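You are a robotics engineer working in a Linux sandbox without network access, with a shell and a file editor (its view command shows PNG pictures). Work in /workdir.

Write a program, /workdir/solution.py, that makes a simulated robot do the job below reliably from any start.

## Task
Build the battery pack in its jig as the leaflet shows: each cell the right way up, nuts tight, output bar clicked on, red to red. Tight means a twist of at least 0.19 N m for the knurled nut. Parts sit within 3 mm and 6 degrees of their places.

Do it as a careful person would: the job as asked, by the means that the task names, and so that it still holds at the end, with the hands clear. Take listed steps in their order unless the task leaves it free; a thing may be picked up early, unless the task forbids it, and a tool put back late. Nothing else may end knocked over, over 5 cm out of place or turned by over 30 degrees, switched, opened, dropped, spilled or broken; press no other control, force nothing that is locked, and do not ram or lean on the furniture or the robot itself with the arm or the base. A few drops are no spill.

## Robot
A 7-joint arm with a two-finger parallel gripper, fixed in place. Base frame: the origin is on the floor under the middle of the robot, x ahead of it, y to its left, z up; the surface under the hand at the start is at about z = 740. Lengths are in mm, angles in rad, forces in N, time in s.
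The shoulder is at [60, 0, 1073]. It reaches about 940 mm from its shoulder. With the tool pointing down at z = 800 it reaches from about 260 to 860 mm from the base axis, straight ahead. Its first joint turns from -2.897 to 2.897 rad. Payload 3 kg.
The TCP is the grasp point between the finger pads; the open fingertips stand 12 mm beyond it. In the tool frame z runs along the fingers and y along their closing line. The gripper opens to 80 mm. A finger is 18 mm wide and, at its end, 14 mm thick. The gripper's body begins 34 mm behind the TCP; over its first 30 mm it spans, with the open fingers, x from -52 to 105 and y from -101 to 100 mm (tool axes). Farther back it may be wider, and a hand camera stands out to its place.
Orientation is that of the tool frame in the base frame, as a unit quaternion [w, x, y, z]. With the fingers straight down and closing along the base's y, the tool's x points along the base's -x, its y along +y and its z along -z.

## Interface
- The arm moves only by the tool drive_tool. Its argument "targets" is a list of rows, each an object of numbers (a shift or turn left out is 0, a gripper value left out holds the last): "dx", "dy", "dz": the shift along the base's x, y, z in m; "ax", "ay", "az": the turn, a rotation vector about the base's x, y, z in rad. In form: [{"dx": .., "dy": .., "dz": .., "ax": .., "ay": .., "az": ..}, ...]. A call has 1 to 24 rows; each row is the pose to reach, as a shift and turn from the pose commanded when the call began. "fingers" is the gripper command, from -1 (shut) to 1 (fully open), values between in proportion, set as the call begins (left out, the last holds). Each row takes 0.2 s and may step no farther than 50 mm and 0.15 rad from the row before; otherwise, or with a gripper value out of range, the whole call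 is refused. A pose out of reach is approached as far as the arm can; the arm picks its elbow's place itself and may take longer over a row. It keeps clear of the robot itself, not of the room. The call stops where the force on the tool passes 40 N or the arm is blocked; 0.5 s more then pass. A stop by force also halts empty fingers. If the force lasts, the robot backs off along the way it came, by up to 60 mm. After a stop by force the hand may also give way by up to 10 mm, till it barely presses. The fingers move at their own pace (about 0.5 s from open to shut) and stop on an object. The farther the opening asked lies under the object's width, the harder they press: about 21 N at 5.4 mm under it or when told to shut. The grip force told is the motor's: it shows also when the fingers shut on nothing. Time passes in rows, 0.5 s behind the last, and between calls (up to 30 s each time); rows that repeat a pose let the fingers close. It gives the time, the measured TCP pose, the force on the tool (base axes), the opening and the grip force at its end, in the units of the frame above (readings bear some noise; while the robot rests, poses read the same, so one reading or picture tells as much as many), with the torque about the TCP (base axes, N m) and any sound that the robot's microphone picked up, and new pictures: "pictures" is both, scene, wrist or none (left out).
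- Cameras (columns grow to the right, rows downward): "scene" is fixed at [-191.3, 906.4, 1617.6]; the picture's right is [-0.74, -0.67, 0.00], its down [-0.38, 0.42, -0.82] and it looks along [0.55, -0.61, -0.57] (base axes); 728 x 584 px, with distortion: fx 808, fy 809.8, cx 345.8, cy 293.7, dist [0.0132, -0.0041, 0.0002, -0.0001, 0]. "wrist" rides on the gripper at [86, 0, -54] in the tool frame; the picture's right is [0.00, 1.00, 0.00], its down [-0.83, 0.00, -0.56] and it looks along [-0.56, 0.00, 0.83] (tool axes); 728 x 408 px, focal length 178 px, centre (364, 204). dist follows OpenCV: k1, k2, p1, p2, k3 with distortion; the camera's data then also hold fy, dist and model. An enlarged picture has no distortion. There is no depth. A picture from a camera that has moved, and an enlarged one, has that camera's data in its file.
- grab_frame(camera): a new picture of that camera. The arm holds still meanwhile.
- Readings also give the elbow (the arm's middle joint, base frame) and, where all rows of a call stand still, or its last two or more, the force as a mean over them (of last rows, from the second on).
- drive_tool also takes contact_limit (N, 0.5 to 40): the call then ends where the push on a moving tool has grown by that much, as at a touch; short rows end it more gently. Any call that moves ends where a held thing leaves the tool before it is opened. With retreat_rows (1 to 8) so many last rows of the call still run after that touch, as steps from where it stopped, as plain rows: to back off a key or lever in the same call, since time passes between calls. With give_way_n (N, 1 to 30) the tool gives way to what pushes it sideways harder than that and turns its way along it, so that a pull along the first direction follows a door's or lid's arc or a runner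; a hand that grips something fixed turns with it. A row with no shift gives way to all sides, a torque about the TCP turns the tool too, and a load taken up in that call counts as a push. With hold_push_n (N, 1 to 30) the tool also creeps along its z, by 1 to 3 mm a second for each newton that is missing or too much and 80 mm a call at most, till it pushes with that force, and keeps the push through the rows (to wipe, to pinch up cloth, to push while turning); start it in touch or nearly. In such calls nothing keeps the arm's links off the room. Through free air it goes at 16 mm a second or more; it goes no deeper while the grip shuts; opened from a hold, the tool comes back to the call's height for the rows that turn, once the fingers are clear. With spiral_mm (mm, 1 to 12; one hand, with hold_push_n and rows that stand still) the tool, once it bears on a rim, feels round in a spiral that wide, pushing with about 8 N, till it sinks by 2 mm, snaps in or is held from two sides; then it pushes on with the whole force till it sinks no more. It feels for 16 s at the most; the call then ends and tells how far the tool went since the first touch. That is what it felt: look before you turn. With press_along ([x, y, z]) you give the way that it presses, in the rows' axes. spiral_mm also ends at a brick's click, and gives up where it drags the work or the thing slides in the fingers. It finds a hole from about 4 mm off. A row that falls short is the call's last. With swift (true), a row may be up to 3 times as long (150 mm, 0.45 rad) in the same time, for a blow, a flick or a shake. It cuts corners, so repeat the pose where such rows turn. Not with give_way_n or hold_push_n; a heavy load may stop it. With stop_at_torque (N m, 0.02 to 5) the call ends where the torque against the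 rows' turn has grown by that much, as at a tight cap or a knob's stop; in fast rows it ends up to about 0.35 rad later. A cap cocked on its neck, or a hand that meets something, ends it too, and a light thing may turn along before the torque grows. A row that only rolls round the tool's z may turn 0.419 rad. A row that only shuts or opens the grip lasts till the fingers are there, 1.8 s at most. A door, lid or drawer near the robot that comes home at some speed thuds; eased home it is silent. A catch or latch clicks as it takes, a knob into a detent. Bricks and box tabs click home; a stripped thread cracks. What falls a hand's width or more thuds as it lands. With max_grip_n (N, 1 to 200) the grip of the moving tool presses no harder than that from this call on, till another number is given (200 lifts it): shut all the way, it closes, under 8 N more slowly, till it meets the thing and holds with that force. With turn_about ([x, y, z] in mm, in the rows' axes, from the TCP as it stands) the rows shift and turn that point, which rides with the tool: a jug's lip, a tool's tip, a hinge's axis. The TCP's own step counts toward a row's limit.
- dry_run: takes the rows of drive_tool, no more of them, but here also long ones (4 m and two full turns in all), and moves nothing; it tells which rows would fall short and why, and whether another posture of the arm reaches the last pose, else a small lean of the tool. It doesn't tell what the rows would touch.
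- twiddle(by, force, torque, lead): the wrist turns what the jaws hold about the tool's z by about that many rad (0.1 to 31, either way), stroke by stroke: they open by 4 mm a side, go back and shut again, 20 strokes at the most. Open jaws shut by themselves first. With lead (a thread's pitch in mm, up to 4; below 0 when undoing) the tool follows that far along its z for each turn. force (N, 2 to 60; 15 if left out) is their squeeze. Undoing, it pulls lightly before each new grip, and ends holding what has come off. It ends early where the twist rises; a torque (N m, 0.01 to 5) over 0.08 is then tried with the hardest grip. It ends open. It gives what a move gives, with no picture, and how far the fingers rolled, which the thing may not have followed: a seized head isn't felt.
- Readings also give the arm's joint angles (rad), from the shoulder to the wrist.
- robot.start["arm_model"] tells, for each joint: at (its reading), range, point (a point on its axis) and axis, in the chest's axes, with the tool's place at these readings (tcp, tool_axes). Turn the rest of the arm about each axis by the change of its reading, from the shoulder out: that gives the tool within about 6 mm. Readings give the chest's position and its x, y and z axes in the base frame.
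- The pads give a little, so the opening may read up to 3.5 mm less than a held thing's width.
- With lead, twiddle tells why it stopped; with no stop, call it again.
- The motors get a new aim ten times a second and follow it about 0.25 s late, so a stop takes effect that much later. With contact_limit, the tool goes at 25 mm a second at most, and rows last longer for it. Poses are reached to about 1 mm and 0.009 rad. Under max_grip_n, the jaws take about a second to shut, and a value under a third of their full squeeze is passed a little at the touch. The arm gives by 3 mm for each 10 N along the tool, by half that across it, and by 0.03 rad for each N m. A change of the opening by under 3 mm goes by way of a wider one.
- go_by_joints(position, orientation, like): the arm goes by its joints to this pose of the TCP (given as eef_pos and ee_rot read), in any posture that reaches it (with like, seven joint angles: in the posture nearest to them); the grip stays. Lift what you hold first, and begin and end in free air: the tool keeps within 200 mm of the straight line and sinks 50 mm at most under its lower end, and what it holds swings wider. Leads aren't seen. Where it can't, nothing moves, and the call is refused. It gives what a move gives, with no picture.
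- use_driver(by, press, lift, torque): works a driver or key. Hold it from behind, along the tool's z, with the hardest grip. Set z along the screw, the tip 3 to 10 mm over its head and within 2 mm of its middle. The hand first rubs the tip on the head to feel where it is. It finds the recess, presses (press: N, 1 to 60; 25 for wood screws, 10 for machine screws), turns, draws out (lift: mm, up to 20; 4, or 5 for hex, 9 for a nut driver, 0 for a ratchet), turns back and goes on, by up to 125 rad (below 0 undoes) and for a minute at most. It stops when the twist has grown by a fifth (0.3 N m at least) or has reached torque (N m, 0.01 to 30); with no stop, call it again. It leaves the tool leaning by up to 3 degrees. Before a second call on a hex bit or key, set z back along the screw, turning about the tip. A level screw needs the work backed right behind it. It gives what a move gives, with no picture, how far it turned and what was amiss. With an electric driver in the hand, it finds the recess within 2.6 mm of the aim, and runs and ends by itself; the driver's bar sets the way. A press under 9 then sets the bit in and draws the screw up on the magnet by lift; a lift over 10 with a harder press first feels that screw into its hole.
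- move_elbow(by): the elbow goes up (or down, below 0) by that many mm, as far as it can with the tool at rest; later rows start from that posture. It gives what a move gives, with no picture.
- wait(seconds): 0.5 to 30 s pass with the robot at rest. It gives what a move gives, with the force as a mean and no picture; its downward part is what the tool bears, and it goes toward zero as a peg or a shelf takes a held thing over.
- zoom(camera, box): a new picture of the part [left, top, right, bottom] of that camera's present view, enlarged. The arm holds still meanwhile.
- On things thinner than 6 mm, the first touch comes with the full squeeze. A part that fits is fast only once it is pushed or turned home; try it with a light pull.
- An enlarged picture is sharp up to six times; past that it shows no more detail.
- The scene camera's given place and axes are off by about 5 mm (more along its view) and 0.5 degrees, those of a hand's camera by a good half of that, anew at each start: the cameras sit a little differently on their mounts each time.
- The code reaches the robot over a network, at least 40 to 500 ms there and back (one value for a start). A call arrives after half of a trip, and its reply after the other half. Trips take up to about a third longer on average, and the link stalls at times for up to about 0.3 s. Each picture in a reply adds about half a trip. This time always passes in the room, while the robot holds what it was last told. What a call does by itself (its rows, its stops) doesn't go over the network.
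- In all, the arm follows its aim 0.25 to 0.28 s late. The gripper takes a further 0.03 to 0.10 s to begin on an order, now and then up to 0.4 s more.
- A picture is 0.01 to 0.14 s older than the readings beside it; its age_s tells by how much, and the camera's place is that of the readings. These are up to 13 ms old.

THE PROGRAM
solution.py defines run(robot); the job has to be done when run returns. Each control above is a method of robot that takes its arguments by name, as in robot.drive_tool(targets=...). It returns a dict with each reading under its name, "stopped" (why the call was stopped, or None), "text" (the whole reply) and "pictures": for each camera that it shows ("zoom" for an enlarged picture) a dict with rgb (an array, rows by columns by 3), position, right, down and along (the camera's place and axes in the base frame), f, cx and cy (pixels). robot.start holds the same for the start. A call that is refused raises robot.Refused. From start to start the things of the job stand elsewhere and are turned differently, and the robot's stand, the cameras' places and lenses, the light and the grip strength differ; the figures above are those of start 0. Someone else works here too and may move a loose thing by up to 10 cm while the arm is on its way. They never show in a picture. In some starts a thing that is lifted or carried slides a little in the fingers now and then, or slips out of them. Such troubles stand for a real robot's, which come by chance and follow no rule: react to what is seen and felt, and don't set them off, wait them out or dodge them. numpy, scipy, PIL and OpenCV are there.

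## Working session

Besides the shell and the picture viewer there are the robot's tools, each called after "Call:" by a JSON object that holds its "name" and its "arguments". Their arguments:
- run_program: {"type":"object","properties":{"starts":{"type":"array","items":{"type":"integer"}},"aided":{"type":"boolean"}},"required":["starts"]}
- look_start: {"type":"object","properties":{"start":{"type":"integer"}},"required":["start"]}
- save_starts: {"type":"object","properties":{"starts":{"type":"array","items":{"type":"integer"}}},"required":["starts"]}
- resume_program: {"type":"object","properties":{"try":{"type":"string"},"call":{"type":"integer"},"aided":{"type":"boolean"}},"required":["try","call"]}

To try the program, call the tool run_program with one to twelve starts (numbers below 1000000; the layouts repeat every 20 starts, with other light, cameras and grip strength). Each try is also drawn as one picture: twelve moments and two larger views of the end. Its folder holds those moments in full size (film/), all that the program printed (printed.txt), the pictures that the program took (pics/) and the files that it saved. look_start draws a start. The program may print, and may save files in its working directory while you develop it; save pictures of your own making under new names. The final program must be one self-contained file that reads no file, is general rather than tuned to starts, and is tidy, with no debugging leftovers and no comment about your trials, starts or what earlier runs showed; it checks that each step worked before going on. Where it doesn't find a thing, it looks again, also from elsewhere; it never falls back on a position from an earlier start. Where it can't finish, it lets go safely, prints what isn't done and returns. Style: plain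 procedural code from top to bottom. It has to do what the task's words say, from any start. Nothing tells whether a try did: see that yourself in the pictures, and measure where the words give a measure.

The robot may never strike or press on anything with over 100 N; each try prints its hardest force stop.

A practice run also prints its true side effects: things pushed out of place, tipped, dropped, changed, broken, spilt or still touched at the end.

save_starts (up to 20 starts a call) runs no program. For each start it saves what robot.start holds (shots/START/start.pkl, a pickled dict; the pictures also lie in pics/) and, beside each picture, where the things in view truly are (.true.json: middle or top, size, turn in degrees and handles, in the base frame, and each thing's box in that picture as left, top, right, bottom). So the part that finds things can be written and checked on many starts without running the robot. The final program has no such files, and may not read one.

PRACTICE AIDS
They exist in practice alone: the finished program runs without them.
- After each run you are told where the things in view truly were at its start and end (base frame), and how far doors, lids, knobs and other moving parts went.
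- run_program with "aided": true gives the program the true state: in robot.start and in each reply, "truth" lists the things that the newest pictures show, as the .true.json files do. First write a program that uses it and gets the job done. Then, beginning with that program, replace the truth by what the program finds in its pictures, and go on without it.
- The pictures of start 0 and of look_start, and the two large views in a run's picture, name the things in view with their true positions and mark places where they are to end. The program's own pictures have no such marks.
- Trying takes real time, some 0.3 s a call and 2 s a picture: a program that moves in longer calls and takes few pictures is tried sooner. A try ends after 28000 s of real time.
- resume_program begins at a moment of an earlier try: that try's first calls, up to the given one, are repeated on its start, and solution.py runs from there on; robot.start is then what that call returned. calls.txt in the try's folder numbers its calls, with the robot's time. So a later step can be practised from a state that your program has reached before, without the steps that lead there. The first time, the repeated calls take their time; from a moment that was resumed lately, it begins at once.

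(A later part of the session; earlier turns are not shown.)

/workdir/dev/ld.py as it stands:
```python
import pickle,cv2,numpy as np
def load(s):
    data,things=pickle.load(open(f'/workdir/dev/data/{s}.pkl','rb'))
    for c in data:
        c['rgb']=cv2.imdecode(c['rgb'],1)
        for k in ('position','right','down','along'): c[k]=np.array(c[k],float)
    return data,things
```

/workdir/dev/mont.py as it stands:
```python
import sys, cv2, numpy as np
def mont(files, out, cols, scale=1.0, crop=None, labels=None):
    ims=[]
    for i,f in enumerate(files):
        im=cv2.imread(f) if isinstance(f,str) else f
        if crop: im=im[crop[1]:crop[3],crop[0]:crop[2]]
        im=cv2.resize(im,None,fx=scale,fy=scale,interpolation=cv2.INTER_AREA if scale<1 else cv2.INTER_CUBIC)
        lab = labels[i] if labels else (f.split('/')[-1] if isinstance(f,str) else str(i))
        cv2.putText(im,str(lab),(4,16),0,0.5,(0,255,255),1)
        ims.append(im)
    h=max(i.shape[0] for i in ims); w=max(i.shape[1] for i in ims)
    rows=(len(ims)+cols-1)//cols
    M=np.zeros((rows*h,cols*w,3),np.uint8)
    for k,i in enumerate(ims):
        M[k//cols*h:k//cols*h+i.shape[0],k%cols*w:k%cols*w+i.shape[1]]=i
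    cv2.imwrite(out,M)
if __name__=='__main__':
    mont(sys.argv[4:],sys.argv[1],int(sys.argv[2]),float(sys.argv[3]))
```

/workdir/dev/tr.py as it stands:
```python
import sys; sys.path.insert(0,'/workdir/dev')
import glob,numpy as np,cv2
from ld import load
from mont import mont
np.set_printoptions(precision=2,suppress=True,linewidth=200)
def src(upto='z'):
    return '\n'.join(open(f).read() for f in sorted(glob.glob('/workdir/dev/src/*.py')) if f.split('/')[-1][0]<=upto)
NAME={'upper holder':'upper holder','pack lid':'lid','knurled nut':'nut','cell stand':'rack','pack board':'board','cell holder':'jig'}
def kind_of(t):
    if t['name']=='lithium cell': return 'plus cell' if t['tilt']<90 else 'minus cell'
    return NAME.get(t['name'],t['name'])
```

```bash
cd /workdir; cat dev/src/f_plan.py dev/src/g_act.py dev/src/h_run.py
```

```text
# ---------------------------------------------------------------- choosing where the hand goes

ALL_ROUND, ACROSS, ALONG = range(0, 360, 15), (0, 180), (90, 270)
CELL_GRIPS = [(21, frame((0, 0, 58)), ALL_ROUND, (7.2, 10), 0), (21, frame((0, 0, 12)), ACROSS, (7.2, 10), 15),
              (70, frame((0, 0, 35), (np.pi / 2, 0, 0)), ACROSS, (6, 10), 30)]
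BAR_GRIPS = [(11.8, frame((0, 0, 16)), ALL_ROUND, (6, 8), 0), (64, frame((0, 0, 3)), ACROSS, (3, 9.5), 8)]

# Ways to hold each part: the width, the spot between the pads, the headings, how far the TCP may
# stay behind that spot, and how much the grip is disliked.
GRIPS = {
    "plus cell": CELL_GRIPS, "minus cell": CELL_GRIPS, "red bus bar": BAR_GRIPS, "black bus bar": BAR_GRIPS,
    "blue bus bar": BAR_GRIPS + [(64, frame((x, 0, 3)), ACROSS, (3,), 8) for x in (16, -16)],
    "upper holder": [(72, frame((x, 0, 9)), ACROSS, (9,), abs(x) / 20) for x in (0, 20, -20, 40, -40)]
    + [(34, frame((x, 0, 7)), ACROSS, (9,), 4) for x in (72, -72)] + [(56, frame((0, 0, 17)), ALONG, (8.8,), 3)],
    "lid": [(72, frame((x, 0, 2.5)), ACROSS, (7.5, 10.2), abs(x) / 20) for x in (0, 20, -20, 40, -40)]
    + [(34, frame((x, 0, 2.5)), ACROSS, (7.5, 10.2), 5) for x in (72, -72)],
    "nut": [(24.8, frame((0, 0, 9.5)), ALL_ROUND, (5.5, 8.5), 0)],
    "output bar": [(26, frame((x, 0, 12)), ACROSS, (7,), abs(x) / 8) for x in (0, 25, -25)]
    + [(17, frame((0, 0, 31.5)), ALONG, (2, 4.5), 8)]}
LEANS = np.array([0, 10, -10, 20, -20, 30, -30, 37, -37, 45, -45])
AMPLE = 7


def clearance(pose, opening, cloud):
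    """How near the hand comes to the points on its way straight down to the pose."""
    corners = mapped(pose, hand_corners(opening))
    cloud = cloud[((cloud > corners.min(0) - AMPLE) & (cloud < corners.max(0) + AMPLE)).all(1)]
    local, up, room = mapped(inverse(pose), cloud), pose[2, :3], AMPLE
    for middle, half in hand_boxes(opening):
        for rise in (0, 7, 15, 25, 40, 60, 85):
            room = (abs(local - rise * up - middle) - half).max(1).min(initial=room)
    return room


def best_option(rig, options, close, around):
    """Of options (dislike, hand pose, opening, ...), the best that reaches and is clear, or None.

    The hand must miss the table and the points `close`, and keep as far as it can from those `around`.
    """
    best, top = None, -np.inf
    for option in sorted(options, key=first):
        dislike, hand, opening = option[:3]
        if AMPLE - dislike <= top:
            break
        if (mapped(hand, hand_corners(opening))[:, 2].min() > rig.table + 0.2 and reachable(hand)
                and reachable(aloft(rig, hand)) and clearance(hand, opening, close) > 0.2):
            room = clearance(hand, opening, around)
            if room > 1.2 and room - dislike > top:
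                best, top = option, room - dislike
    return best


def awkwardness(hand):
    lean, roll = angle(hand[:3, 2], -UP), abs(90 - angle(hand[:3, 1], UP))
    return 0.04 * lean + 0.08 * roll + abs(twist(hand) - 45) / 200


def squared(thing):
    """The pose of a round thing, spun so that its y axis is level and, if it stands, across the arm."""
    pose = thing["pose"].copy()
    if SHAPES[thing["kind"]]["repeat"] == 0:
        axis = pose[:3, 2]
        toward = axis if abs(axis[2]) < 0.995 else pose[:3, 3] - SHOULDER
        ahead = unit(np.cross(np.cross(UP, toward), axis))
        pose[:3, :2] = np.c_[ahead, np.cross(axis, ahead)]
    return pose


def plan_grasp(rig, thing, goals=(), ignored=()):
    """Gives the hand's pose in the thing's frame, the opening to come with and the width to hold; or None."""
    thing["pose"], options = squared(thing), []
    for width, spot, headings, distances, dislike in GRIPS[thing["kind"]]:
        for heading, distance in product(headings, distances):
            over = thing["pose"] @ spot @ hand_pose((0, 0, 0), heading)
            plumb = np.degrees(np.arctan2(over[2, 0], -over[2, 2]))
            for pitch in [0, *(plumb + LEANS)]:
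                grasp = spot @ hand_pose((0, 0, 0), heading, pitch) @ frame((0, 0, -distance))
                hand = thing["pose"] @ grasp
                if angle(hand[:3, 2], -UP) < 52:
                    failures = sum(np.abs(hand - tried)[:3, :3].max() < 0.3 and apart(hand, tried) < 4
                                   for tried in rig.failed)
                    regrip = len(goals) == 1 and not reachable(goals[0] @ grasp)
                    cost = (dislike + 0.25 * angle(grasp[:3, 2], -UP) + awkwardness(hand)
                            + 3 * failures + 5 * regrip + (distance - distances[0]) / 2)
                    options += [(cost, hand, min(80, width + 12), width), (cost + 2, hand, min(80, width + 7), width)]
    others = [other for other in rig.things if other["kind"] not in ignored or other["fixed"]]
    others = [other for other in others if other is not thing]
    best = best_option(rig, options, np.vstack([cloud_of([thing]), rig.board]), cloud_of(others))
    return best and (inverse(thing["pose"]) @ best[1], best[2], best[3])


def plan_place(rig, goals, steepest):
    """Of the poses that the held thing may take, the most upright one that suits the hand, or None."""
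    hands, opening = goals @ inverse(rig.held["grip"]), min(80, rig.held["width"] + 7)
    options = [(0.3 * angle(goal[:3, 2], UP) + awkwardness(hand), hand, opening, goal)
               for hand, goal in zip(hands, goals) if angle(hand[:3, 2], -UP) < steepest]
    best = best_option(rig, options, rig.board, cloud_of(rig.things))
    return best[3] if best else None


def free_spots(rig):
    """Spots on the bare table, well clear of everything and within easy reach, the best first."""
    spots = np.array([polar(distance, degrees, rig.table)
                      for distance in range(400, 700, 25) for degrees in range(-45, 52, 3)])
    taken = cKDTree(np.vstack([cloud_of(rig.things), rig.covered])[:, :2])
    room = taken.query(spots[:, :2])[0] - SHAPES[rig.held["kind"]]["span"]
    return spots[np.argsort(np.linalg.norm(spots - rig.tool[:3, 3], axis=1) / 30 - np.minimum(room, 50))]


def plan_put_down(rig):
    """A pose for the held thing just over the bare table: upright, and easy to take the other way round."""
    kind, spots = rig.held["kind"], free_spots(rig)
    closing = unit(rig.held["grip"][1, :3] * (1, 1, 0))
    tips = (0, 90, -90) if "cell" in kind else range(-120, 121, 15)
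    for height, steepest in ((3, 31), (25, 121)):
        goals = [frame(spot) @ spin(heading) @ lying(kind, tip, height, closing)
                 for spot in spots[:12:4] for heading in range(0, 360, 30) for tip in tips if abs(tip) < steepest]
        if SHAPES[kind]["repeat"] == 360:
            goals = [goal for goal in goals if reachable(goal @ inverse(rig.held["grip"]) @ spin(180))]
        goal = plan_place(rig, np.reshape(goals, (-1, 4, 4)), 76)
        if goal is not None:
            return goal
    goal = spin(bearing(spots[0]) - bearing(rig.tool[:3, 3])) @ rig.tool @ rig.held["grip"]
    goal[:2, 3] = spots[0, :2]
    return raised(goal, rig.table + 5 - mapped(goal, SHAPES[kind]["corners"])[:, 2].min())

# ---------------------------------------------------------------- handling the parts

def look_in_hand(rig):
    """Measures how the held thing sits in the fingers now; tells whether it could."""
    thing, axes = rig.held, rig.tool[:3, :3]
    pose = rig.tool @ thing["grip"]
    view = snap_at(rig, thing["kind"], pose, 10)
    leeway = np.array([1.5, 0.7, 0.8, 0.015, 0.03, 0.03])
    agreement, found = refit(rig, [view], thing, pose, leeway, axes=axes)
    for spread in (2, 5, 9):
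        if agreement < 0.8:
            other = climb([view], thing["kind"], pose, spread * np.array([1, 0.05, 1, 0.002, 0.03, 0.015]), axes)
            for _ in range(2):
                other = refit(rig, [view], thing, other[1], leeway * (3, 1, 5, 1, 4, 3), axes=axes)
            if other[0] > agreement + 0.03:
                agreement, found = other
    if agreement > 0.45:
        thing["grip"] = inverse(rig.tool) @ found
    return agreement > 0.45


def pick(rig, thing, views, plan):
    """Takes a thing as planned, after a last look at it, and lifts it a little."""
    kind = thing["kind"]
    if not plan:
        raise Setback(f"the hand cannot get at the {kind}")
    grasp, opening, width = plan
    rig.failed.append(thing["pose"] @ grasp)
    hover = raised(thing["pose"] @ grasp, 40)
    travel(rig, hover)
    settle(rig, hover, 1.5)
    view, leeway = snap_at(rig, kind, thing["pose"], 15), [1, 1, 1, 0.02, 0.02, 0.02]
    agreement, pose = refit(rig, [view], thing, thing["pose"], leeway)
    if agreement < 0.5 or apart(pose, thing["pose"]) > 3:
        raise Setback(f"the {kind} is no longer where it was")
    thing["pose"] = refit(rig, [*views, view], thing, thing["pose"], leeway)[1]
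    target = thing["pose"] @ grasp
    set_fingers(rig, opening)
    settle(rig, raised(target, 40), 1.5)
    if feel(rig, raised(target, 2), 5, pace=5)["stopped"]:
        raise Setback(f"something is in the way at the {kind}")
    settle(rig, target, 0.8)
    set_fingers(rig, 0)
    miss = (inverse(rig.tool) @ target)[:3, 3] * (1, 0, 1)
    thing.update(grip=frame(miss) @ inverse(grasp), width=width)
    rig.held = thing
    forget(rig, thing)
    check_hold(rig)
    if feel(rig, raised(rig.tool, 25), 20, pace=5)["stopped"]:
        release(rig)
        raise Setback(f"the {kind} is stuck")
    rig.failed.pop()


def release(rig):
    """Opens the fingers where they are and draws them up."""
    thing, rig.held = rig.held, None
    thing["pose"] = rig.tool @ thing["grip"]
    rig.things.append(thing)
    set_fingers(rig, thing["width"] + 7)
    feel(rig, raised(rig.tool, 25), 10, pace=5)


def put_down(rig):
    """Sets the held thing on the bare table, and upright if the grip allows."""
    move(rig, within_reach(aloft(rig, rig.tool)))
    look_in_hand(rig)
    goal = plan_put_down(rig)
    travel(rig, aloft(rig, goal @ inverse(rig.held["grip"])))
    look_in_hand(rig)
    target = goal @ inverse(rig.held["grip"])
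    move(rig, raised(target, 25))
    feel(rig, raised(target, -9), 4, pace=3)
    release(rig)


def height_over(rig, goal):
    return (rig.tool @ rig.held["grip"])[2, 3] - goal[2, 3]


def clicked_home(rig, reply):
    """Whether the held part has snapped on: by the sound, or else by a light pull."""
    return "snap" in reply["text"] or bool(feel(rig, raised(rig.tool, 4), 4, pace=1)["stopped"])


def insert(rig, goal, depth, push, slack):
    """Lowers the held thing onto its seat, which begins `depth` above the goal, and lets it go."""
    kind = rig.held["kind"]
    for attempt in range(4):
        travel(rig, aloft(rig, goal @ inverse(rig.held["grip"])))
        if not look_in_hand(rig) or angle(rig.held["grip"][:3, 2], -UP) > 40:
            raise Setback(f"the {kind} does not sit well in the fingers")
        target, force = goal @ inverse(rig.held["grip"]), push + 2 * attempt
        settle(rig, aloft(rig, target), 1.5)
        reply = feel(rig, raised(target, depth + 4), 5, pace=5)
        if not reply["stopped"]:
            settle(rig, raised(target, depth + 3), 0.5)
            reply = feel(rig, raised(target, -6), force)
        if slack < height_over(rig, goal) < depth + 2:
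            reply = drive(rig, [rig.tool] * 4, hold_push_n=force + 2, spiral_mm=3, press_along=[0, 0, -1])
            check_hold(rig)
        if height_over(rig, goal) < slack and (kind != "output bar" or clicked_home(rig, reply)):
            release(rig)
            return
        feel(rig, raised(rig.tool, depth + 5), 15, pace=4)
    raise Setback(f"the {kind} does not go onto its seat")


def look_back(rig, thing):
    """Measures where a thing just let go of has come to rest; tells whether it was seen."""
    move(rig, aloft(rig, rig.tool))
    set_fingers(rig, 80)
    view = snap_at(rig, thing["kind"], thing["pose"], 25)
    agreement, pose = refit(rig, [view], thing, thing["pose"], [0.5, 0.5, 2, 0.02, 0.02, 0.02])
    if agreement > 0.55:
        thing["pose"] = pose
    return agreement > 0.55 and not ends_swapped([view], thing["kind"], pose)


def seated(thing, goals, slack):
    corners = SHAPES[thing["kind"]]["corners"]
    errors = mapped(thing["pose"], corners) - placed(goals, corners)
    level = abs(errors[..., 2]).max(1) < slack + 0.5
    centred = np.linalg.norm(errors[..., :2], axis=2).max(1) < 3 + 1.5 * (len(goals) > 2)
    return (level & centred).any()


def loose(rig, *kinds):
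    """The things of these kinds that are not yet in their places, those near the robot first."""
    things = [thing for thing in rig.things if thing["kind"] in kinds and not thing["fixed"]]
    return sorted(things, key=lambda thing: radius(middle_of(thing)))


def clear_way(rig, thing):
    """Moves aside a loose part that keeps the hand from getting at the thing; tells whether there was one."""
    plan = plan_grasp(rig, thing, ignored=GRIPS)
    if plan:
        hand, others = thing["pose"] @ plan[0], [other for other in loose(rig, *GRIPS) if other is not thing]
        other = min(others, key=lambda other: clearance(hand, plan[1], cloud_of([other])))
        pick(rig, other, inspect(rig, other), plan_grasp(rig, other))
        put_down(rig)
    return bool(plan)


def recover(rig, attempt):
    """Frees the hand and looks at the whole table anew."""
    if rig.held:
        put_down(rig)
    survey(rig, overview(rig, attempt))


def install(rig, kind, seat, depth, push, slack):
    """Brings a part of that kind to its seat, given in the jig's frame; gives the part."""
    goals = rig.jig["pose"] @ [frame(seat) @ spin(turn) for turn in range(0, 360, SHAPES[kind]["repeat"] or 15)]
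    rig.failed, rig.doubted, lost = [], [], False
    for attempt in range(12):
        try:
            if lost:
                recover(rig, attempt)
            lost = False
            if not loose(rig, kind):
                raise Setback(f"no {kind} is to be seen")
            thing = min(loose(rig, kind), key=lambda thing: min(apart(thing["pose"], goals[0]), 90))
            views = inspect(rig, thing)
            if not seated(thing, goals, slack):
                plan = plan_grasp(rig, thing, goals)
                if not plan and clear_way(rig, thing):
                    continue
                pick(rig, thing, views, plan)
                goal = plan_place(rig, goals, 33)
                if goal is None:
                    put_down(rig)
                    continue
                insert(rig, goal, depth, push, slack)
                if not look_back(rig, thing) or not seated(thing, goals, slack):
                    continue
            thing["fixed"] = True
            return thing
        except Setback as setback:
            print(f"Trying again: {setback}.")
            lost = True
    raise Setback(f"the {kind} could not be put in")


def measure_nut(rig, nut):
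    """Finds how high the nut sits on its stud; gives the room between it and the lid."""
    view = snap_at(rig, "nut", nut["pose"], 12)
    fits = [refit(rig, [view], nut, raised(nut["pose"], rise), [0.3, 0.3, 3, 0.01, 0.01, 0.01]) for rise in (0, -3, 3)]
    agreement, pose = max(fits, key=first)
    if agreement < 0.5:
        raise Setback("the nut is not seen on its stud")
    nut["pose"] = raised(nut["pose"], pose[2, 3] - nut["pose"][2, 3])
    return nut["pose"][2, 3] - rig.table - LID_TOP


def twiddle(rig, nut, turn, squeeze):
    """Turns the nut between the open fingers down by at most `turn` rad; tells whether it came tight."""
    top = mapped(nut["pose"], [0, 0, 15])
    settle(rig, hand_pose(top, attitude(rig.tool)[6]), 0.6)
    reply = note(rig, rig.robot.twiddle(by=float(min(turn, 31)), force=squeeze, torque=TIGHT + 0.11, lead=1))
    nut["pose"] = raised(nut["pose"], rig.tool[2, 3] - top[2])
    reason = reply["stopped"] or ""
    figures = re.findall(r"([\d.]+) N m", reason)
    return "torque asked" in reason or bool(figures) and float(figures[-1]) >= TIGHT + 0.02


def screw(rig, nut, tighten):
    """Runs the nut down its stud until it is just clear of the lid, or on until it is tight."""
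    top = mapped(nut["pose"], [0, 0, 15])
    hand, tight = hand_pose(top, bearing(top) + 45), False
    travel(rig, raised(hand, 25))
    set_fingers(rig, 37)
    settle(rig, raised(hand, 25), 1.0)
    if feel(rig, hand, 5, pace=4)["stopped"]:
        raise Setback("something is in the way at the nut")
    for _ in range(12):
        room = measure_nut(rig, nut)
        if room < 1.2 and (tight or not tighten):
            feel(rig, raised(rig.tool, 25), 10, pace=5)
            unwind(rig, raised(hand, 160))
            return
        tight = twiddle(rig, nut, (room - 0.5) * 2 * np.pi, 15) if room > 1.2 else twiddle(rig, nut, 10, 60)
    raise Setback("the nut does not come tight")


def fasten(rig, stud, tighten):
    """Puts a nut on the stud unless one is on it, and screws it down."""
    seat = (stud, 0, LID_TOP + 3)
    for attempt in range(3):
        nut = rig.nuts.get(stud) or install(rig, "nut", seat, depth=11, push=8, slack=5.5)
        nut["pose"] = rig.jig["pose"] @ frame((stud, 0, nut["pose"][2, 3] - rig.table))
        try:
            screw(rig, nut, tighten)
            rig.nuts[stud] = nut
            return
        except Setback as setback:
            print(f"Trying again: {setback}.")
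            nut["fixed"], rig.nuts[stud] = False, None
            recover(rig, attempt)
    raise Setback("a nut could not be screwed on")

# ---------------------------------------------------------------- the job

def find_jig(rig):
    """Finds the jig, sets the camera right by it, and then finds all the rest."""
    for attempt in range(3):
        try:
            views = overview(rig, attempt)
            map_table(rig, views)
            hints = hunt(views, "jig", frame((0, 0, rig.table)), rig.area, 3)
            score, pose = max((climb(views, "jig", pose, [6, 6, 0, 0, 0, 0.1]) for _, pose in hints),
                              key=first, default=(0, None))
            if score < 0.55:
                raise Setback("the jig is not to be seen")
            rig.jig = {"kind": "jig", "pose": pose, "fixed": True}
            rig.things = [rig.jig]
            calibrate(rig, rig.jig, views + circle_jig(rig, rig.jig))
            survey(rig, views)
            return
        except Setback as setback:
            print(f"Trying again: {setback}.")
    raise Setback("the jig was not found")


def build(rig, steps):
    """Does the leaflet's steps, taking each off the list once it is checked."""
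    find_jig(rig)
    for kind, holes in (("plus cell", HOLES[0:2] + HOLES[4:6]), ("minus cell", HOLES[2:4] + HOLES[6:8])):
        for x, y in holes:
            install(rig, kind, (x, y, 10), depth=17, push=10, slack=2)
        steps.pop(0)
    install(rig, "upper holder", (0, 0, 66), depth=40, push=10, slack=2)
    steps.pop(0)
    for colour, x in zip(("black", "blue", "red"), PINS):
        install(rig, f"{colour} bus bar", (x, 0, 80), depth=5, push=6, slack=1.5)
    steps.pop(0)
    install(rig, "lid", (0, 0, LID_TOP - 5), depth=21, push=10, slack=2)
    steps.pop(0)
    for stud, tighten in zip(STUDS * 2, (False, True, True, True)):
        fasten(rig, stud, tighten)
    steps.pop(0)
    install(rig, "output bar", (0, 0, 92), depth=16, push=14, slack=1.5)
    steps.pop(0)


def clear_hand(rig):
    """Puts down what is held and lifts the hand away from the work."""
    for _ in range(3):
        try:
            if rig.held:
                put_down(rig)
            move(rig, within_reach(aloft(rig, rig.tool)), within_reach(aloft(rig, rig.tool, 260)))
            return
        except (Setback, rig.robot.Refused) as setback:
            print(f"The hand is not clear yet: {setback}.")


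def run(robot):
    rig = SimpleNamespace(robot=robot, table=740.0, mount=np.eye(4), gain=None,
                          things=[], held=None, nuts={}, failed=[], doubted=[])
    note(rig, robot.start)
    picture = robot.start["pictures"]["wrist"]
    rig.lens, rig.focal = inverse(rig.tool) @ camera_pose(picture), picture["f"]
    steps = ["the plus-up cells", "the minus-up cells", "the upper holder", "the bus bars", "the lid",
             "the nuts", "the output bar"]
    try:
        build(rig, steps)
        print("The battery pack is built.")
    except (Setback, robot.Refused) as setback:
        print(f"Stopped: {setback}. Not done: {', '.join(steps)}.")
    clear_hand(rig)
```

```bash
cd /workdir; cat dev/debug.py dev/x_drop.py dev/rv.py
```

```text
# ================================================================ debug wrapper
import time as _time, pickle as _pickle, traceback as _tb
np.set_printoptions(precision=2, suppress=True, linewidth=200)
_D = SimpleNamespace(fits=[], n=0, truth=[], t0=_time.time(), calls=0, log=open('log.txt', 'w'), clock=0, rig=None, spent={})
def _log(*a):
    print(f'[{_D.calls} {_D.clock:.0f}s]', *a, file=_D.log, flush=True)
_SKIP = ('chest', 'elbow', 'clock', 'eef_pos', 'ee_rot', 'wrist_force', 'ft_torque', 'finger_gap', 'grasp_force', 'joint', 'mean force', 'truth')
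class _Robot:
    def __init__(self, robot):
        self._r = robot; self.start = robot.start; self.Refused = robot.Refused
    def __getattr__(self, name):
        def call(**kw):
            t = _time.time(); r = getattr(self._r, name)(**kw); _D.spent[name] = _D.spent.get(name, 0) + _time.time() - t; _D.calls += 1; _D.clock = r.get('clock', _D.clock)
            if r.get('truth'): _D.truth = r['truth']
            extra = '|'.join(l for l in r['text'].split('\n') if l and not l.startswith(_SKIP))
            if name == 'zoom':
                _D.n += 1; r['pictures']['zoom']['n'] = _D.calls
            else:
                o = {k: v for k, v in kw.items() if k not in ('targets', 'like', 'position', 'orientation')}
                _log('    .', name[:5], len(kw.get('targets', [])), o, r.get('eef_pos'), 'F', r.get('wrist_force'), 'gap', r.get('finger_gap'), extra[:260])
            return r
        return call
_make_view = make_view
def make_view(picture, pose, gain):
    v = _make_view(picture, pose, gain); v['n'] = picture['n']; v['gain'] = gain; return v
_NAME = {'pack lid': 'lid', 'knurled nut': 'nut', 'cell stand': 'rack', 'pack board': 'board', 'cell holder': 'jig', 'lithium cell': 'cell'}
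def _err(kind, pose):
    c = mapped(pose, SHAPES[kind]['middle'])
    T = [t for t in _D.truth if kind.endswith(_NAME.get(t['name'], t['name']))]
    if not T: return ''
    t = min(T, key=lambda t: np.linalg.norm(c - t['centre']))
    return f"err {(c - t['centre']).round(1)} true tilt {t.get('tilt')} yaw {t.get('yaw')}"
def _show(kind, pose):
    return f"{pose[:3, 3].round(1)} tilt {angle(pose[:3, 2], UP):.1f} yaw {np.degrees(np.arctan2(pose[1, 0], pose[0, 0])):.1f} {_err(kind, pose)}"
_refit = refit
def refit(rig, views, thing, pose, leeway, **o):
    import sys
    who = sys._getframe(1).f_code.co_name
    a, p = _refit(rig, views, thing, pose, leeway, **o)
    _D.fits.append(dict(who=who, kind=thing['kind'], start=pose, pose=p, agree=a, leeway=leeway, o=o, tool=rig.tool, gap=rig.gap,
                        views=[{k: v[k] for k in ('n', 'pose', 'gain', 'f', 'centre', 'hand')} for v in views],
                        things=[(t['kind'], t['pose']) for t in rig.things if t is not thing]))
    if who != 'candidates': _log('  fit', who, [v['n'] for v in views], thing['kind'], f'{a:.2f}', 'moved', (p - pose)[:3, 3].round(1), np.degrees(turn_between(pose, p)).round(1), _show(thing['kind'], p))
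    return a, p
def _wrap(name, after=None):
    f = globals()[name]
    def g(rig, *a, **k):
        _log(name, *[x['kind'] if isinstance(x, dict) else x for x in a if isinstance(x, (dict, str, int, float, tuple))])
        t = _time.time()
        try: r = f(rig, *a, **k)
        except Setback as e:
            _log('!!', name, e); raise
        if after: _log(name, '->', after(rig, r, *a), f'({_time.time() - t:.1f}s)')
        return r
    globals()[name] = g
def _hand(h): return f'{h[:3, 3].round(1)} twist {twist(h):.0f} lean {angle(h[:3, 2], -UP):.0f}'
_wrap('calibrate', lambda rig, r, jig, v: f"mount {rig.mount[:3, 3]} {turn_between(np.eye(4), rig.mount) * 1000} jig {_show('jig', jig['pose'])}")
_wrap('survey', lambda rig, r, v: '; '.join(f"{t['kind']} {_show(t['kind'], t['pose'])}" for t in rig.things if not t['fixed']))
_wrap('plan_grasp', lambda rig, r, t, *g: r and f"at {r[0][:3, 3]} pitch {angle(r[0][:3, 2], -UP):.0f} open {r[1]} {_hand(t['pose'] @ r[0])}")
_wrap('plan_place', lambda rig, r, g, s: None if r is None else _hand(r @ inverse(rig.held['grip'])))
_wrap('look_in_hand', lambda rig, r: (r, rig.held['grip'][:3, 3], round(angle(rig.held['grip'][:3, 2], -UP))))
_wrap('plan_put_down', lambda rig, r: _show(rig.held['kind'], r))
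_wrap('look_back', lambda rig, r, t: r)
_wrap('twiddle', lambda rig, r, *a: r)
_wrap('pin_down', lambda rig, r, v, t: (r, _show(t['kind'], t['pose'])))
_wrap('measure_nut', lambda rig, r, n: f'{r:.2f}')
for _n in ('install', 'put_down', 'recover', 'insert', 'pick', 'screw', 'fasten', 'unwind', 'clear_hand', 'clear_way'): _wrap(_n)
_height_over = height_over
def height_over(rig, goal):
    h = _height_over(rig, goal); _log('  height', f'{h:.2f}', 'off', ((rig.tool @ rig.held['grip']) - goal)[:2, 3]); return h
_settle = settle
def settle(rig, pose, tol):
    c = _D.calls; _settle(rig, pose, tol); _log('  settled', _D.calls - c, (rig.tool - pose)[:3, 3].round(1), (1000 * turn_between(pose, rig.tool)).round())
_seated = seated
def seated(thing, goals, slack):
    r = _seated(thing, goals, slack); _log('  seated', r, (thing['pose'] - goals[0])[:3, 3].round(1)); return r
_run = run
def run(robot):
    try: _run(_Robot(robot))
    except Exception: print(_tb.format_exc()[-900:])
    finally:
        _pickle.dump(_D.fits, open('fits.pkl', 'wb'))
        print(f'calls {_D.calls} pictures {_D.n} clock {_D.clock:.0f} real {_time.time() - _D.t0:.0f} cpu {_time.process_time():.0f}', {k: round(v) for k, v in _D.spent.items()})

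_X = SimpleNamespace(rng=None, due=None, armed=False)
_drive0 = drive
def drive(rig, poses, **o):
    if rig.held and _X.due is not None and 'fingers' not in o and 'hold_push_n' not in o:
        if _X.due < len(poses):
            k, _X.due = _X.due, None
            if k and (r := _drive0(rig, poses[:k], **o))['stopped']: return r
            _log('DROP', rig.held['kind'], rig.tool[:3, 3].round(), 'from jig', (rig.tool - rig.jig['pose'])[:3, 3].round())
            _drive0(rig, [rig.tool] * 2, fingers=float(min(1, (rig.gap + 14) / 40 - 1)))
            _drive0(rig, [raised(rig.tool, 0)] * 3)
            r = _drive0(rig, [rig.tool] * 4, fingers=-1.0); r['stopped'] = 'dropped'; return r
        _X.due -= len(poses)
    return _drive0(rig, poses, **o)
_pick0 = pick
def pick(rig, *a):
    _pick0(rig, *a)
    if _X.armed: _X.armed, _X.due = False, int(_X.rng.integers(2, 34))
_release0 = release
def release(rig):
    _X.due = None; _release0(rig)
_install0 = install
def install(rig, kind, *a, **k):
    _X.rng = _X.rng or np.random.default_rng(int(abs(rig.jig['pose'][:2, 3].sum() * 1000)))
    _X.armed, _X.due = _X.rng.random() < (0.3 if 'cell' in kind else 0.6), None
    try: return _install0(rig, kind, *a, **k)
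    except Setback as e:
        print('GAVE UP', e); clear_hand(rig)
        if kind == 'nut': return {'kind': 'nut', 'pose': np.eye(4)}
def screw(rig, nut, tighten): pass
import sys,pickle,json,glob; sys.path.insert(0,'/workdir/dev')
from tr import *
from ld import load as ldata
exec(src('h'))
def rundir(r): return glob.glob(f'/workdir/runs/{r}')[0] if '_' in r else glob.glob(f'/workdir/runs/{r}_*')[0]
def fits(r): return pickle.load(open(rundir(r)+'/fits.pkl','rb'))
def picture(r,n):
    z=[int(l.split()[0]) for l in open(rundir(r)+'/calls.txt') if l.strip().endswith('zoom')]
    f=sorted(glob.glob(f'{rundir(r)}/pics/*_zoom.png'),key=lambda f:int(f.split('/')[-1].split('_')[0]))
    if len(f)!=len(z): k=sorted({v['n'] for F in fits(r) for v in F['views']}); z=k if len(k)==len(f) else list(k)
    f=f[z.index(n)]; c=json.load(open(f[:-3]+'json')); c['rgb']=cv2.imread(f)[...,::-1].copy(); return c
def views_of(r,F):
    V=[]
    for v in F['views']:
        c=picture(r,v['n']); w=make_view(c,v['pose'],v['gain']); w['rgb']=c['rgb']; w['n']=v['n']
        w['hand']=v.get('hand',(np.eye(4),[])); V.append(w)
    return V
def rig_of(F):
    return SimpleNamespace(things=[dict(kind=k,pose=p,fixed=False) for k,p in F['things'] if k in SHAPES],tool=F['tool'],gap=F['gap'],table=740.,failed=[],held=None)
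def overlay(v,kind,pose,size=400,pad=14,bright=1.0):
    scale=float(np.clip(size/(np.ptp(pixels(v,mapped(pose,SHAPES[kind]['corners'])),axis=0).max()+2*pad),0.8,5))
    im=cv2.resize(np.clip(v['rgb'][...,::-1]*bright,0,255).astype(np.uint8),None,fx=scale,fy=scale,interpolation=cv2.INTER_CUBIC)
    P=edges_seen(kind,mapped(inverse(pose),v['pose'][:3,3]))[:,:3]
    U=(pixels(v,mapped(pose,P))+0.5)*scale-0.5
    for u in U: cv2.circle(im,tuple((u*16).astype(int)),22,(255,0,255),-1,cv2.LINE_AA,4)
    lo=np.maximum(U.min(0)-pad*scale,0).astype(int); hi=(U.max(0)+pad*scale).astype(int)
    im=im[lo[1]:hi[1],lo[0]:hi[0]]; k=size/max(im.shape[:2])
    return cv2.resize(im,None,fx=k,fy=k,interpolation=cv2.INTER_AREA)
def best(r,who,kind=None,n=None):
    G={}
    for F in fits(r):
        key=tuple(v['n'] for v in F['views'])
        if F['who']==who and (kind is None or kind in F['kind']) and (n is None or n in key):
            key=(key,F['kind'],id(F) if who=='survey' else 0)
            if key not in G or F['agree']>G[key]['agree']: G[key]=F
    return list(G.values())
if __name__=='__main__':
    ims=[];lab=[]
    for spec in sys.argv[4:]:
        r,who,n=spec.split(':')
        for F in best(r,who,*((None,int(n)) if n.isdigit() else (n,))):
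            for v in views_of(r,F):
                ims.append(overlay(v,F['kind'],F['pose'],float(sys.argv[3]))); lab.append(f"{v['n']} {F['agree']:.2f}")
    mont(ims,sys.argv[1],int(sys.argv[2]),1.0,labels=lab)
```

```bash
cd /workdir; for s in 2 4 6 9 12 15; do echo "=== $s"; grep -E "DROP|!!|^\[[0-9]+ [0-9]+s\] install" runs/022_start$s/log.txt | cut -c1-150 | awk '{k=$0; sub(/^\[[^]]*\] /,"",k); if (k==p) c++; else {if (c) print "   x" c+1; print; c=0}; p=k}' | head -60; done
```

```text
=== 2
[25 50s] install plus cell (40.5, 21, 10)
[53 121s] install plus cell (40.5, -21, 10)
[82 175s] install plus cell (-13.5, 21, 10)
[97 204s] DROP plus cell [600.  57. 897.] from jig [-21. -13. 157.]
[100 208s] !! insert the plus cell is not in the fingers
[118 250s] install plus cell (-13.5, -21, 10)
[141 298s] install minus cell (13.5, 21, 10)
[170 350s] install minus cell (13.5, -21, 10)
[192 393s] install minus cell (-40.5, 21, 10)
[220 442s] install minus cell (-40.5, -21, 10)
[245 491s] install upper holder (0, 0, 66)
[251 502s] !! pick the upper holder is no longer where it was
[269 540s] !! pick the hand cannot get at the upper holder
   x6
[424 890s] !! pick the upper holder is not in the fingers
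[442 936s] !! pick the hand cannot get at the upper holder
[456 959s] !! install the upper holder could not be put in
[457 970s] install black bus bar (-40.5, 0, 80)
[476 1002s] DROP black bus bar [620.  31. 850.] from jig [ -1. -38. 111.]
[479 1007s] !! insert the arm did not get there: dropped
[526 1096s] install blue bus bar (0, 0, 80)
[539 1119s] DROP blue bus bar [576. -92. 880.] from jig [ -44. -162.  141.]
[542 1123s] !! insert the blue bus bar is not in the fingers
[584 1207s] install red bus bar (40.5, 0, 80)
[614 1264s] install lid (0, 0, 86.7)
[626 1292s] DROP lid [620.  49. 901.] from jig [ -0. -20. 161.]
[629 1296s] !! insert the lid is not in the fingers
[783 1639s] !! install the lid could not be put in
[784 1652s] install nut (-82, 0, 94.7)
[812 1697s] install nut (82, 0, 94.7)
[828 1729s] DROP nut [619. 153. 875.] from jig [ -2.  84. 135.]
[831 1733s] !! insert the nut is not in the fingers
[849 1791s] install output bar (0, 0, 92)
[869 1827s] DROP output bar [619.  69. 868.] from jig [ -2.  -1. 129.]
[872 1831s] !! insert the output bar is not in the fingers
=== 4
[26 47s] install plus cell (40.5, 21, 10)
[43 90s] DROP plus cell [599. 160. 930.] from jig [-20.  39. 190.]
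[46 94s] !! insert the plus cell is not in the fingers
[64 126s] install plus cell (40.5, -21, 10)
[79 156s] DROP plus cell [641. 160. 871.] from jig [ 22.  40. 131.]
[82 160s] !! insert the plus cell is not in the fingers
[100 194s] install plus cell (-13.5, 21, 10)
[112 216s] DROP plus cell [660. 351. 917.] from jig [ 41. 231. 177.]
[115 220s] !! insert the plus cell is not in the fingers
[155 293s] install plus cell (-13.5, -21, 10)
[167 314s] DROP plus cell [662. 392. 930.] from jig [ 43. 272. 190.]
[170 318s] !! insert the plus cell is not in the fingers
[227 467s] install minus cell (13.5, 21, 10)
[254 512s] install minus cell (13.5, -21, 10)
[283 559s] install minus cell (-40.5, 21, 10)
[310 604s] install minus cell (-40.5, -21, 10)
[324 631s] DROP minus cell [645. 128. 930.] from jig [ 26.   7. 190.]
[327 635s] !! insert the minus cell is not in the fingers
[427 835s] !! pick the minus cell is no longer where it was
[508 992s] install upper holder (0, 0, 66)
[523 1017s] DROP upper holder [432. 370. 793.] from jig [-188.  249.   53.]
[526 1021s] !! put_down the upper holder is not in the fingers
[566 1093s] install black bus bar (-40.5, 0, 80)
[582 1120s] DROP black bus bar [619.  79. 900.] from jig [ -1. -41. 160.]
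[585 1125s] !! insert the black bus bar is not in the fingers
[603 1173s] install blue bus bar (0, 0, 80)
[627 1210s] install red bus bar (40.5, 0, 80)
[639 1231s] DROP red bus bar [ 476. -140.  900.] from jig [-143. -260.  160.]
[642 1235s] !! insert the red bus bar is not in the fingers
[681 1298s] install lid (0, 0, 86.7)
[694 1325s] DROP lid [ 719. -108.  897.] from jig [ 100. -228.  158.]
[697 1329s] !! insert the lid is not in the fingers
[720 1372s] !! pick something is in the way at the lid
   x11
[957 1829s] !! install the lid could not be put in
[958 1831s] install nut (-82, 0, 94.7)
[971 1854s] DROP nut [619.  38. 880.] from jig [  0. -83. 140.]
[974 1858s] !! insert the nut is not in the fingers
[992 1895s] !! pick the hand cannot get at the nut
   x11
[1172 2484s] !! install the nut could not be put in
[1173 2515s] install nut (82, 0, 94.7)
[1177 2520s] !! pick the hand cannot get at the nut
   x12
[1375 3179s] !! install the nut could not be put in
[1376 3210s] install output bar (0, 0, 92)
[1389 3239s] !! pick something is in the way at the lid
[1389 3239s] !! clear_way something is in the way at the lid
[1416 3292s] !! pick something is in the way at the lid
[1416 3292s] !! clear_way something is in the way at the lid
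[1443 3348s] !! pick something is in the way at the lid
[1443 3348s] !! clear_way something is in the way at the lid
[1470 3401s] !! pick something is in the way at the lid
[1470 3401s] !! clear_way something is in the way at the lid
[1497 3458s] !! pick something is in the way at the lid
[1497 3458s] !! clear_way something is in the way at the lid
[1519 3497s] !! pick something is in the way at the output bar
[1550 3552s] DROP output bar [618. 120. 884.] from jig [ -1.  -1. 145.]
[1553 3556s] !! insert the output bar is not in the fingers
=== 6
[26 47s] install plus cell (40.5, 21, 10)
[54 108s] install plus cell (40.5, -21, 10)
[76 149s] install plus cell (-13.5, 21, 10)
[99 190s] install plus cell (-13.5, -21, 10)
[125 236s] install minus cell (13.5, 21, 10)
[151 279s] install minus cell (13.5, -21, 10)
[163 302s] DROP minus cell [592. 135. 930.] from jig [ 22.  15. 190.]
[166 306s] !! insert the minus cell is not in the fingers
[184 346s] !! pick the hand cannot get at the minus cell
   x11
[364 893s] !! install the minus cell could not be put in
[365 917s] install minus cell (-40.5, 21, 10)
[369 922s] !! pick the hand cannot get at the minus cell
   x12
[567 1514s] !! install the minus cell could not be put in
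[568 1538s] install minus cell (-40.5, -21, 10)
[572 1543s] !! pick the hand cannot get at the minus cell
   x12
[770 2145s] !! install the minus cell could not be put in
[771 2170s] install upper holder (0, 0, 66)
[812 2242s] install black bus bar (-40.5, 0, 80)
[819 2255s] !! pick the black bus bar is no longer where it was
[857 2318s] install blue bus bar (0, 0, 80)
[871 2341s] DROP blue bus bar [398. -77. 899.] from jig [-172. -196.  159.]
[874 2345s] !! put_down the blue bus bar is not in the fingers
[919 2415s] install red bus bar (40.5, 0, 80)
[930 2436s] DROP red bus bar [ 409. -222.  901.] from jig [-161. -342.  161.]
[933 2440s] !! insert the red bus bar is not in the fingers
[973 2506s] install lid (0, 0, 86.7)
[990 2535s] DROP lid [569.  99. 859.] from jig [ -0. -20. 119.]
[993 2540s] !! insert the lid is not in the fingers
[1151 2852s] !! install the lid could not be put in
[1152 2864s] install nut (-82, 0, 94.7)
[1161 2879s] !! pick something is in the way at the nut
   x2
[1214 2982s] DROP nut [570.  38. 863.] from jig [ -0. -81. 123.]
[1218 2988s] !! insert the nut is not in the fingers
[1259 3070s] !! insert the nut does not go onto its seat
   x2
[1345 3231s] !! pick the nut is not in the fingers
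   x2
[1414 3368s] !! insert the nut does not go onto its seat
   x5
[1616 3740s] !! install the nut could not be put in
[1625 3754s] install nut (82, 0, 94.7)
[1648 3790s] install output bar (0, 0, 92)
[1666 3822s] DROP output bar [570. 120. 856.] from jig [  0.   0. 116.]
=== 9
[25 48s] install plus cell (40.5, 21, 10)
[52 110s] install plus cell (40.5, -21, 10)
[66 137s] DROP plus cell [565. 165. 931.] from jig [ -5.  95. 191.]
[69 141s] !! insert the plus cell is not in the fingers
[150 308s] install plus cell (-13.5, 21, 10)
[166 335s] DROP plus cell [550.  55. 921.] from jig [-20. -15. 181.]
[169 340s] !! insert the plus cell is not in the fingers
[187 375s] install plus cell (-13.5, -21, 10)
[213 423s] install minus cell (13.5, 21, 10)
[240 469s] install minus cell (13.5, -21, 10)
[262 511s] install minus cell (-40.5, 21, 10)
[279 541s] DROP minus cell [550.  27. 898.] from jig [-20. -43. 158.]
[282 545s] !! insert the minus cell is not in the fingers
[300 580s] install minus cell (-40.5, -21, 10)
[322 624s] install upper holder (0, 0, 66)
[338 659s] DROP upper holder [570.  71. 875.] from jig [  0.   1. 135.]
[341 663s] !! insert the upper holder is not in the fingers
[359 706s] install black bus bar (-40.5, 0, 80)
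[383 748s] install blue bus bar (0, 0, 80)
[399 778s] DROP blue bus bar [568.  68. 876.] from jig [ -1.  -2. 136.]
[402 782s] !! insert the blue bus bar is not in the fingers
[457 905s] install red bus bar (40.5, 0, 80)
[483 951s] install lid (0, 0, 86.7)
[495 976s] DROP lid [572.  42. 900.] from jig [  2. -28. 160.]
[498 980s] !! insert the lid is not in the fingers
[538 1050s] install nut (-82, 0, 94.7)
[563 1092s] install nut (82, 0, 94.7)
[569 1105s] !! pick the nut is no longer where it was
[598 1157s] DROP nut [570. 152. 886.] from jig [  0.  82. 147.]
[601 1161s] !! insert the nut is not in the fingers
[619 1198s] !! pick the hand cannot get at the nut
   x10
[781 1585s] !! install the nut could not be put in
[782 1602s] install output bar (0, 0, 92)
[797 1629s] DROP output bar [570.  70. 881.] from jig [  0.  -0. 141.]
[800 1633s] !! insert the output bar is not in the fingers
[974 2002s] !! install the output bar could not be put in
=== 12
[26 52s] install plus cell (40.5, 21, 10)
[46 102s] DROP plus cell [602. 213. 903.] from jig [-19.  42. 163.]
[49 107s] !! insert the plus cell is not in the fingers
[84 201s] install plus cell (40.5, -21, 10)
[106 246s] install plus cell (-13.5, 21, 10)
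[132 295s] install plus cell (-13.5, -21, 10)
[170 420s] !! pick the plus cell is no longer where it was
   x5
[297 681s] install minus cell (13.5, 21, 10)
[301 687s] !! pick the hand cannot get at the minus cell
   x12
[499 1344s] !! install the minus cell could not be put in
[500 1369s] install minus cell (13.5, -21, 10)
[504 1373s] !! pick the hand cannot get at the minus cell
   x12
[702 2069s] !! install the minus cell could not be put in
[703 2101s] install minus cell (-40.5, 21, 10)
[707 2106s] !! pick the hand cannot get at the minus cell
   x12
[905 2815s] !! install the minus cell could not be put in
[906 2843s] install minus cell (-40.5, -21, 10)
[910 2848s] !! pick the hand cannot get at the minus cell
   x12
[1108 3494s] !! install the minus cell could not be put in
[1109 3509s] install upper holder (0, 0, 66)
[1128 3541s] DROP upper holder [620. 171. 865.] from jig [ -0.   0. 125.]
[1131 3546s] !! insert the upper holder is not in the fingers
[1149 3587s] install black bus bar (-40.5, 0, 80)
[1171 3626s] install blue bus bar (0, 0, 80)
[1179 3638s] !! pick the blue bus bar is no longer where it was
[1206 3690s] DROP blue bus bar [500.  10. 900.] from jig [-121. -160.  160.]
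[1209 3694s] !! insert the blue bus bar is not in the fingers
[1255 3794s] install red bus bar (40.5, 0, 80)
[1268 3821s] DROP red bus bar [620.  80. 899.] from jig [ -1. -90. 159.]
[1271 3826s] !! insert the red bus bar is not in the fingers
[1309 3895s] install lid (0, 0, 86.7)
[1321 3921s] DROP lid [ 756. -105.  902.] from jig [ 135. -275.  162.]
[1324 3926s] !! insert the lid is not in the fingers
[1361 3998s] install nut (-82, 0, 94.7)
[1384 4040s] install nut (82, 0, 94.7)
[1399 4071s] DROP nut [621. 254. 886.] from jig [  0.  83. 147.]
[1402 4075s] !! insert the nut is not in the fingers
[1528 4374s] install output bar (0, 0, 92)
=== 15
[25 47s] install plus cell (40.5, 21, 10)
[49 102s] install plus cell (40.5, -21, 10)
[62 126s] DROP plus cell [544. 338. 931.] from jig [-76. 168. 191.]
[65 130s] !! insert the plus cell is not in the fingers
[106 216s] !! unwind the arm did not get there: out of reach
[106 216s] !! recover the arm did not get there: out of reach
[190 377s] install plus cell (-13.5, 21, 10)
[217 422s] install plus cell (-13.5, -21, 10)
[232 450s] DROP plus cell [639. 156. 858.] from jig [ 19. -13. 118.]
[235 454s] !! insert the plus cell is not in the fingers
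[253 487s] install minus cell (13.5, 21, 10)
[279 531s] install minus cell (13.5, -21, 10)
[305 574s] install minus cell (-40.5, 21, 10)
[318 598s] DROP minus cell [600. 128. 928.] from jig [-20. -41. 188.]
[321 602s] !! insert the minus cell is not in the fingers
[339 634s] install minus cell (-40.5, -21, 10)
[360 675s] install upper holder (0, 0, 66)
[384 717s] install black bus bar (-40.5, 0, 80)
[407 754s] install blue bus bar (0, 0, 80)
[419 778s] DROP blue bus bar [622. 168. 900.] from jig [  2.  -1. 161.]
[422 782s] !! insert the blue bus bar is not in the fingers
[463 866s] install red bus bar (40.5, 0, 80)
[479 895s] DROP red bus bar [620. 211. 873.] from jig [ -0.  42. 133.]
[482 899s] !! insert the red bus bar is not in the fingers
[500 946s] install lid (0, 0, 86.7)
[516 973s] DROP lid [620. 149. 893.] from jig [ -0. -20. 153.]
[519 977s] !! insert the lid is not in the fingers
[677 1284s] !! install the lid could not be put in
[678 1294s] install nut (-82, 0, 94.7)
[701 1328s] install nut (82, 0, 94.7)
[713 1354s] DROP nut [659. -20. 901.] from jig [  39. -189.  161.]
[716 1358s] !! insert the nut is not in the fingers
[738 1409s] !! pick the nut is no longer where it was
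   x7
[936 1792s] !! install the nut could not be put in
[937 1794s] install output bar (0, 0, 92)
[950 1818s] DROP output bar [674. -34. 899.] from jig [  54. -203.  159.]
[953 1822s] !! insert the output bar is not in the fingers
```

```bash
cd /workdir; cat dev/t_survey.py; echo; cat dev/sv.py; echo; cat dev/tr.py; echo; for s in 2 4 6 9 12 15; do echo "=== $s"; ls runs/022_start$s | tr '\n' ' '; grep -v "^Trying" runs/022_start$s/printed.txt | cut -c1-200 | head; done
```

```text
import sys,time; sys.path.insert(0,'/workdir/dev')
from sv import *
import rv
LOG={}
_c=rv.candidates
def candidates(rig,views,kind,rests,wobble):
    F=_c(rig,views,kind,rests,wobble)
    for m,t in F: t['m']=m; t['w']=0 if not wobble else 1+(rests[0][1]>20); LOG.setdefault(kind,[]).append(t)
    return F
rv.candidates=candidates
def test(name,V,T):
    t0=time.time(); LOG.clear()
    rig=SimpleNamespace(things=[],table=740.,doubted=[]); map_table(rig,V); sc,p=max((climb(V,'jig',p,[6,6,0,0,0,.1]) for _,p in hunt(V,'jig',frame((0,0,740)),rig.area,3)),key=first); rig.jig=dict(kind='jig',pose=p,fixed=True); rig.things=[rig.jig]; name+=f' jig {sc:.2f}'
    survey(rig,V); out=[f'NO {k}' for k in('rack','leaflet') if not any(t['kind']==k for t in rig.things)]
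    dist=lambda x:min(np.linalg.norm(middle_of(x)-t['centre']) for t in T if kind_of(t)==x['kind'])
    P=[x for x in rig.things if x['kind'] not in('jig','rack','leaflet')]
    out+=[f"FALSE {x['kind']} {middle_of(x).round()} {x['m']:.2f}" for x in P if dist(x)>12]
    out+=[f"pass{x['w']}:{x['kind']} d{dist(x):.0f} tilt {angle(x['pose'][:3,2],UP):.0f} {x['m']:.2f}" for x in P if dist(x)<=12 and x['w']]
    out+=[f"MISS {kind_of(t)} {t['centre']} tilt {t['tilt']}" for t in T if kind_of(t) not in ('jig','rack','leaflet','board') and min([np.linalg.norm(middle_of(x)-t['centre']) for x in P if x['kind']==kind_of(t)]+[99])>12]
    worst=sorted((round(float(x['m']),2),x['kind']) for x in P)[:2]
    wf=sorted(((round(float(x['m']),2),k) for k,F in LOG.items() if k!='rack' for x in F if dist(x)>15 and plausible(rig,x)),reverse=True)[:2]
    print(name,f'{time.time()-t0:.0f}s board {len(rig.board)}',*out,'| worst',worst,'| false',wf,flush=True)
    return rig
if __name__=='__main__':
  for a in sys.argv[1:]:
    test(a,*(survey_views(a) if 'start' in a else layout_views(int(a))))

from rv import *
def survey_views(r,k=0):
    """six survey views of a run with the calibrated mount"""
    ns=[int(l.split()[0]) for l in open(rundir(r)+'/calls.txt') if l.strip().endswith('zoom')][:6]
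    import os
    f=f'/workdir/dev/data/mount_{r}.p'
    M=pickle.load(open(f,'rb')) if os.path.exists(f) else None
    S=[F for F in fits(r) if F['who']=='survey']
    V=[]
    for i,n in enumerate(ns):
        c=picture(r,n)
        g=np.float32(PALETTE["table"][0] / np.median(picture(r,ns[0])["rgb"].reshape(-1, 3), axis=0))
        v=make_view(c,camera_pose(c)@M if M is not None else S[0]['views'][i]['pose'] if S else camera_pose(c),g); v['hand']=(np.eye(4),[]); v['n']=n; v['rgb']=c['rgb']; V.append(v)
    return V,ldata(int(r.split('start')[1])%20)[1]
def layout_views(s,n=3):
    data,things=ldata(s)
    g=np.array(PALETTE['table'][0],np.float32)/np.median(np.vstack([c['rgb'].reshape(-1,3) for c in data[:3]]),0).astype(np.float32)
    V=[]
    for c in data[:n]:
        v=make_view(c,camera_pose(c),g); v['hand']=(np.eye(4),[]); v['rgb']=c['rgb']; V.append(v)
    return V,things

import sys; sys.path.insert(0,'/workdir/dev')
import glob,numpy as np,cv2
from ld import load
from mont import mont
np.set_printoptions(precision=2,suppress=True,linewidth=200)
def src(upto='z'):
    return '\n'.join(open(f).read() for f in sorted(glob.glob('/workdir/dev/src/*.py')) if f.split('/')[-1][0]<=upto)
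NAME={'upper holder':'upper holder','pack lid':'lid','knurled nut':'nut','cell stand':'rack','pack board':'board','cell holder':'jig'}
def kind_of(t):
    if t['name']=='lithium cell': return 'plus cell' if t['tilt']<90 else 'minus cell'
    return NAME.get(t['name'],t['name'])

=== 2
calls.txt film film.png fits.pkl log.txt pics printed.txt solution.py GAVE UP the upper holder could not be put in
GAVE UP the lid could not be put in
The battery pack is built.
calls 938 pictures 290 clock 1958 real 2906 cpu 378 {'drive_tool': 1947, 'go_by_joints': 57, 'zoom': 383}
=== 4
calls.txt film film.png fits.pkl log.txt pics printed.txt solution.py GAVE UP the lid could not be put in
GAVE UP the nut could not be put in
GAVE UP the nut could not be put in
The battery pack is built.
calls 1572 pictures 549 clock 3596 real 5233 cpu 1381 {'drive_tool': 2897, 'go_by_joints': 106, 'zoom': 668}
=== 6
calls.txt film film.png fits.pkl log.txt pics printed.txt solution.py GAVE UP the minus cell could not be put in
GAVE UP the minus cell could not be put in
GAVE UP the minus cell could not be put in
GAVE UP the lid could not be put in
GAVE UP the nut could not be put in
The battery pack is built.
calls 1686 pictures 586 clock 3850 real 5776 cpu 1407 {'drive_tool': 3304, 'go_by_joints': 110, 'zoom': 678}
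=== 9
calls.txt film film.png fits.pkl log.txt pics printed.txt solution.py GAVE UP the nut could not be put in
GAVE UP the output bar could not be put in
The battery pack is built.
calls 976 pictures 321 clock 2016 real 2915 cpu 453 {'drive_tool': 1840, 'go_by_joints': 58, 'zoom': 400}
=== 12
calls.txt film film.png fits.pkl log.txt pics printed.txt solution.py GAVE UP the minus cell could not be put in
GAVE UP the minus cell could not be put in
GAVE UP the minus cell could not be put in
GAVE UP the minus cell could not be put in
The battery pack is built.
calls 1556 pictures 600 clock 4424 real 6104 cpu 1922 {'drive_tool': 3067, 'go_by_joints': 132, 'zoom': 736}
=== 15
calls.txt film film.png fits.pkl log.txt pics printed.txt solution.py GAVE UP the lid could not be put in
GAVE UP the nut could not be put in
The battery pack is built.
calls 991 pictures 316 clock 1891 real 2766 cpu 364 {'drive_tool': 1832, 'go_by_joints': 55, 'zoom': 389}
```

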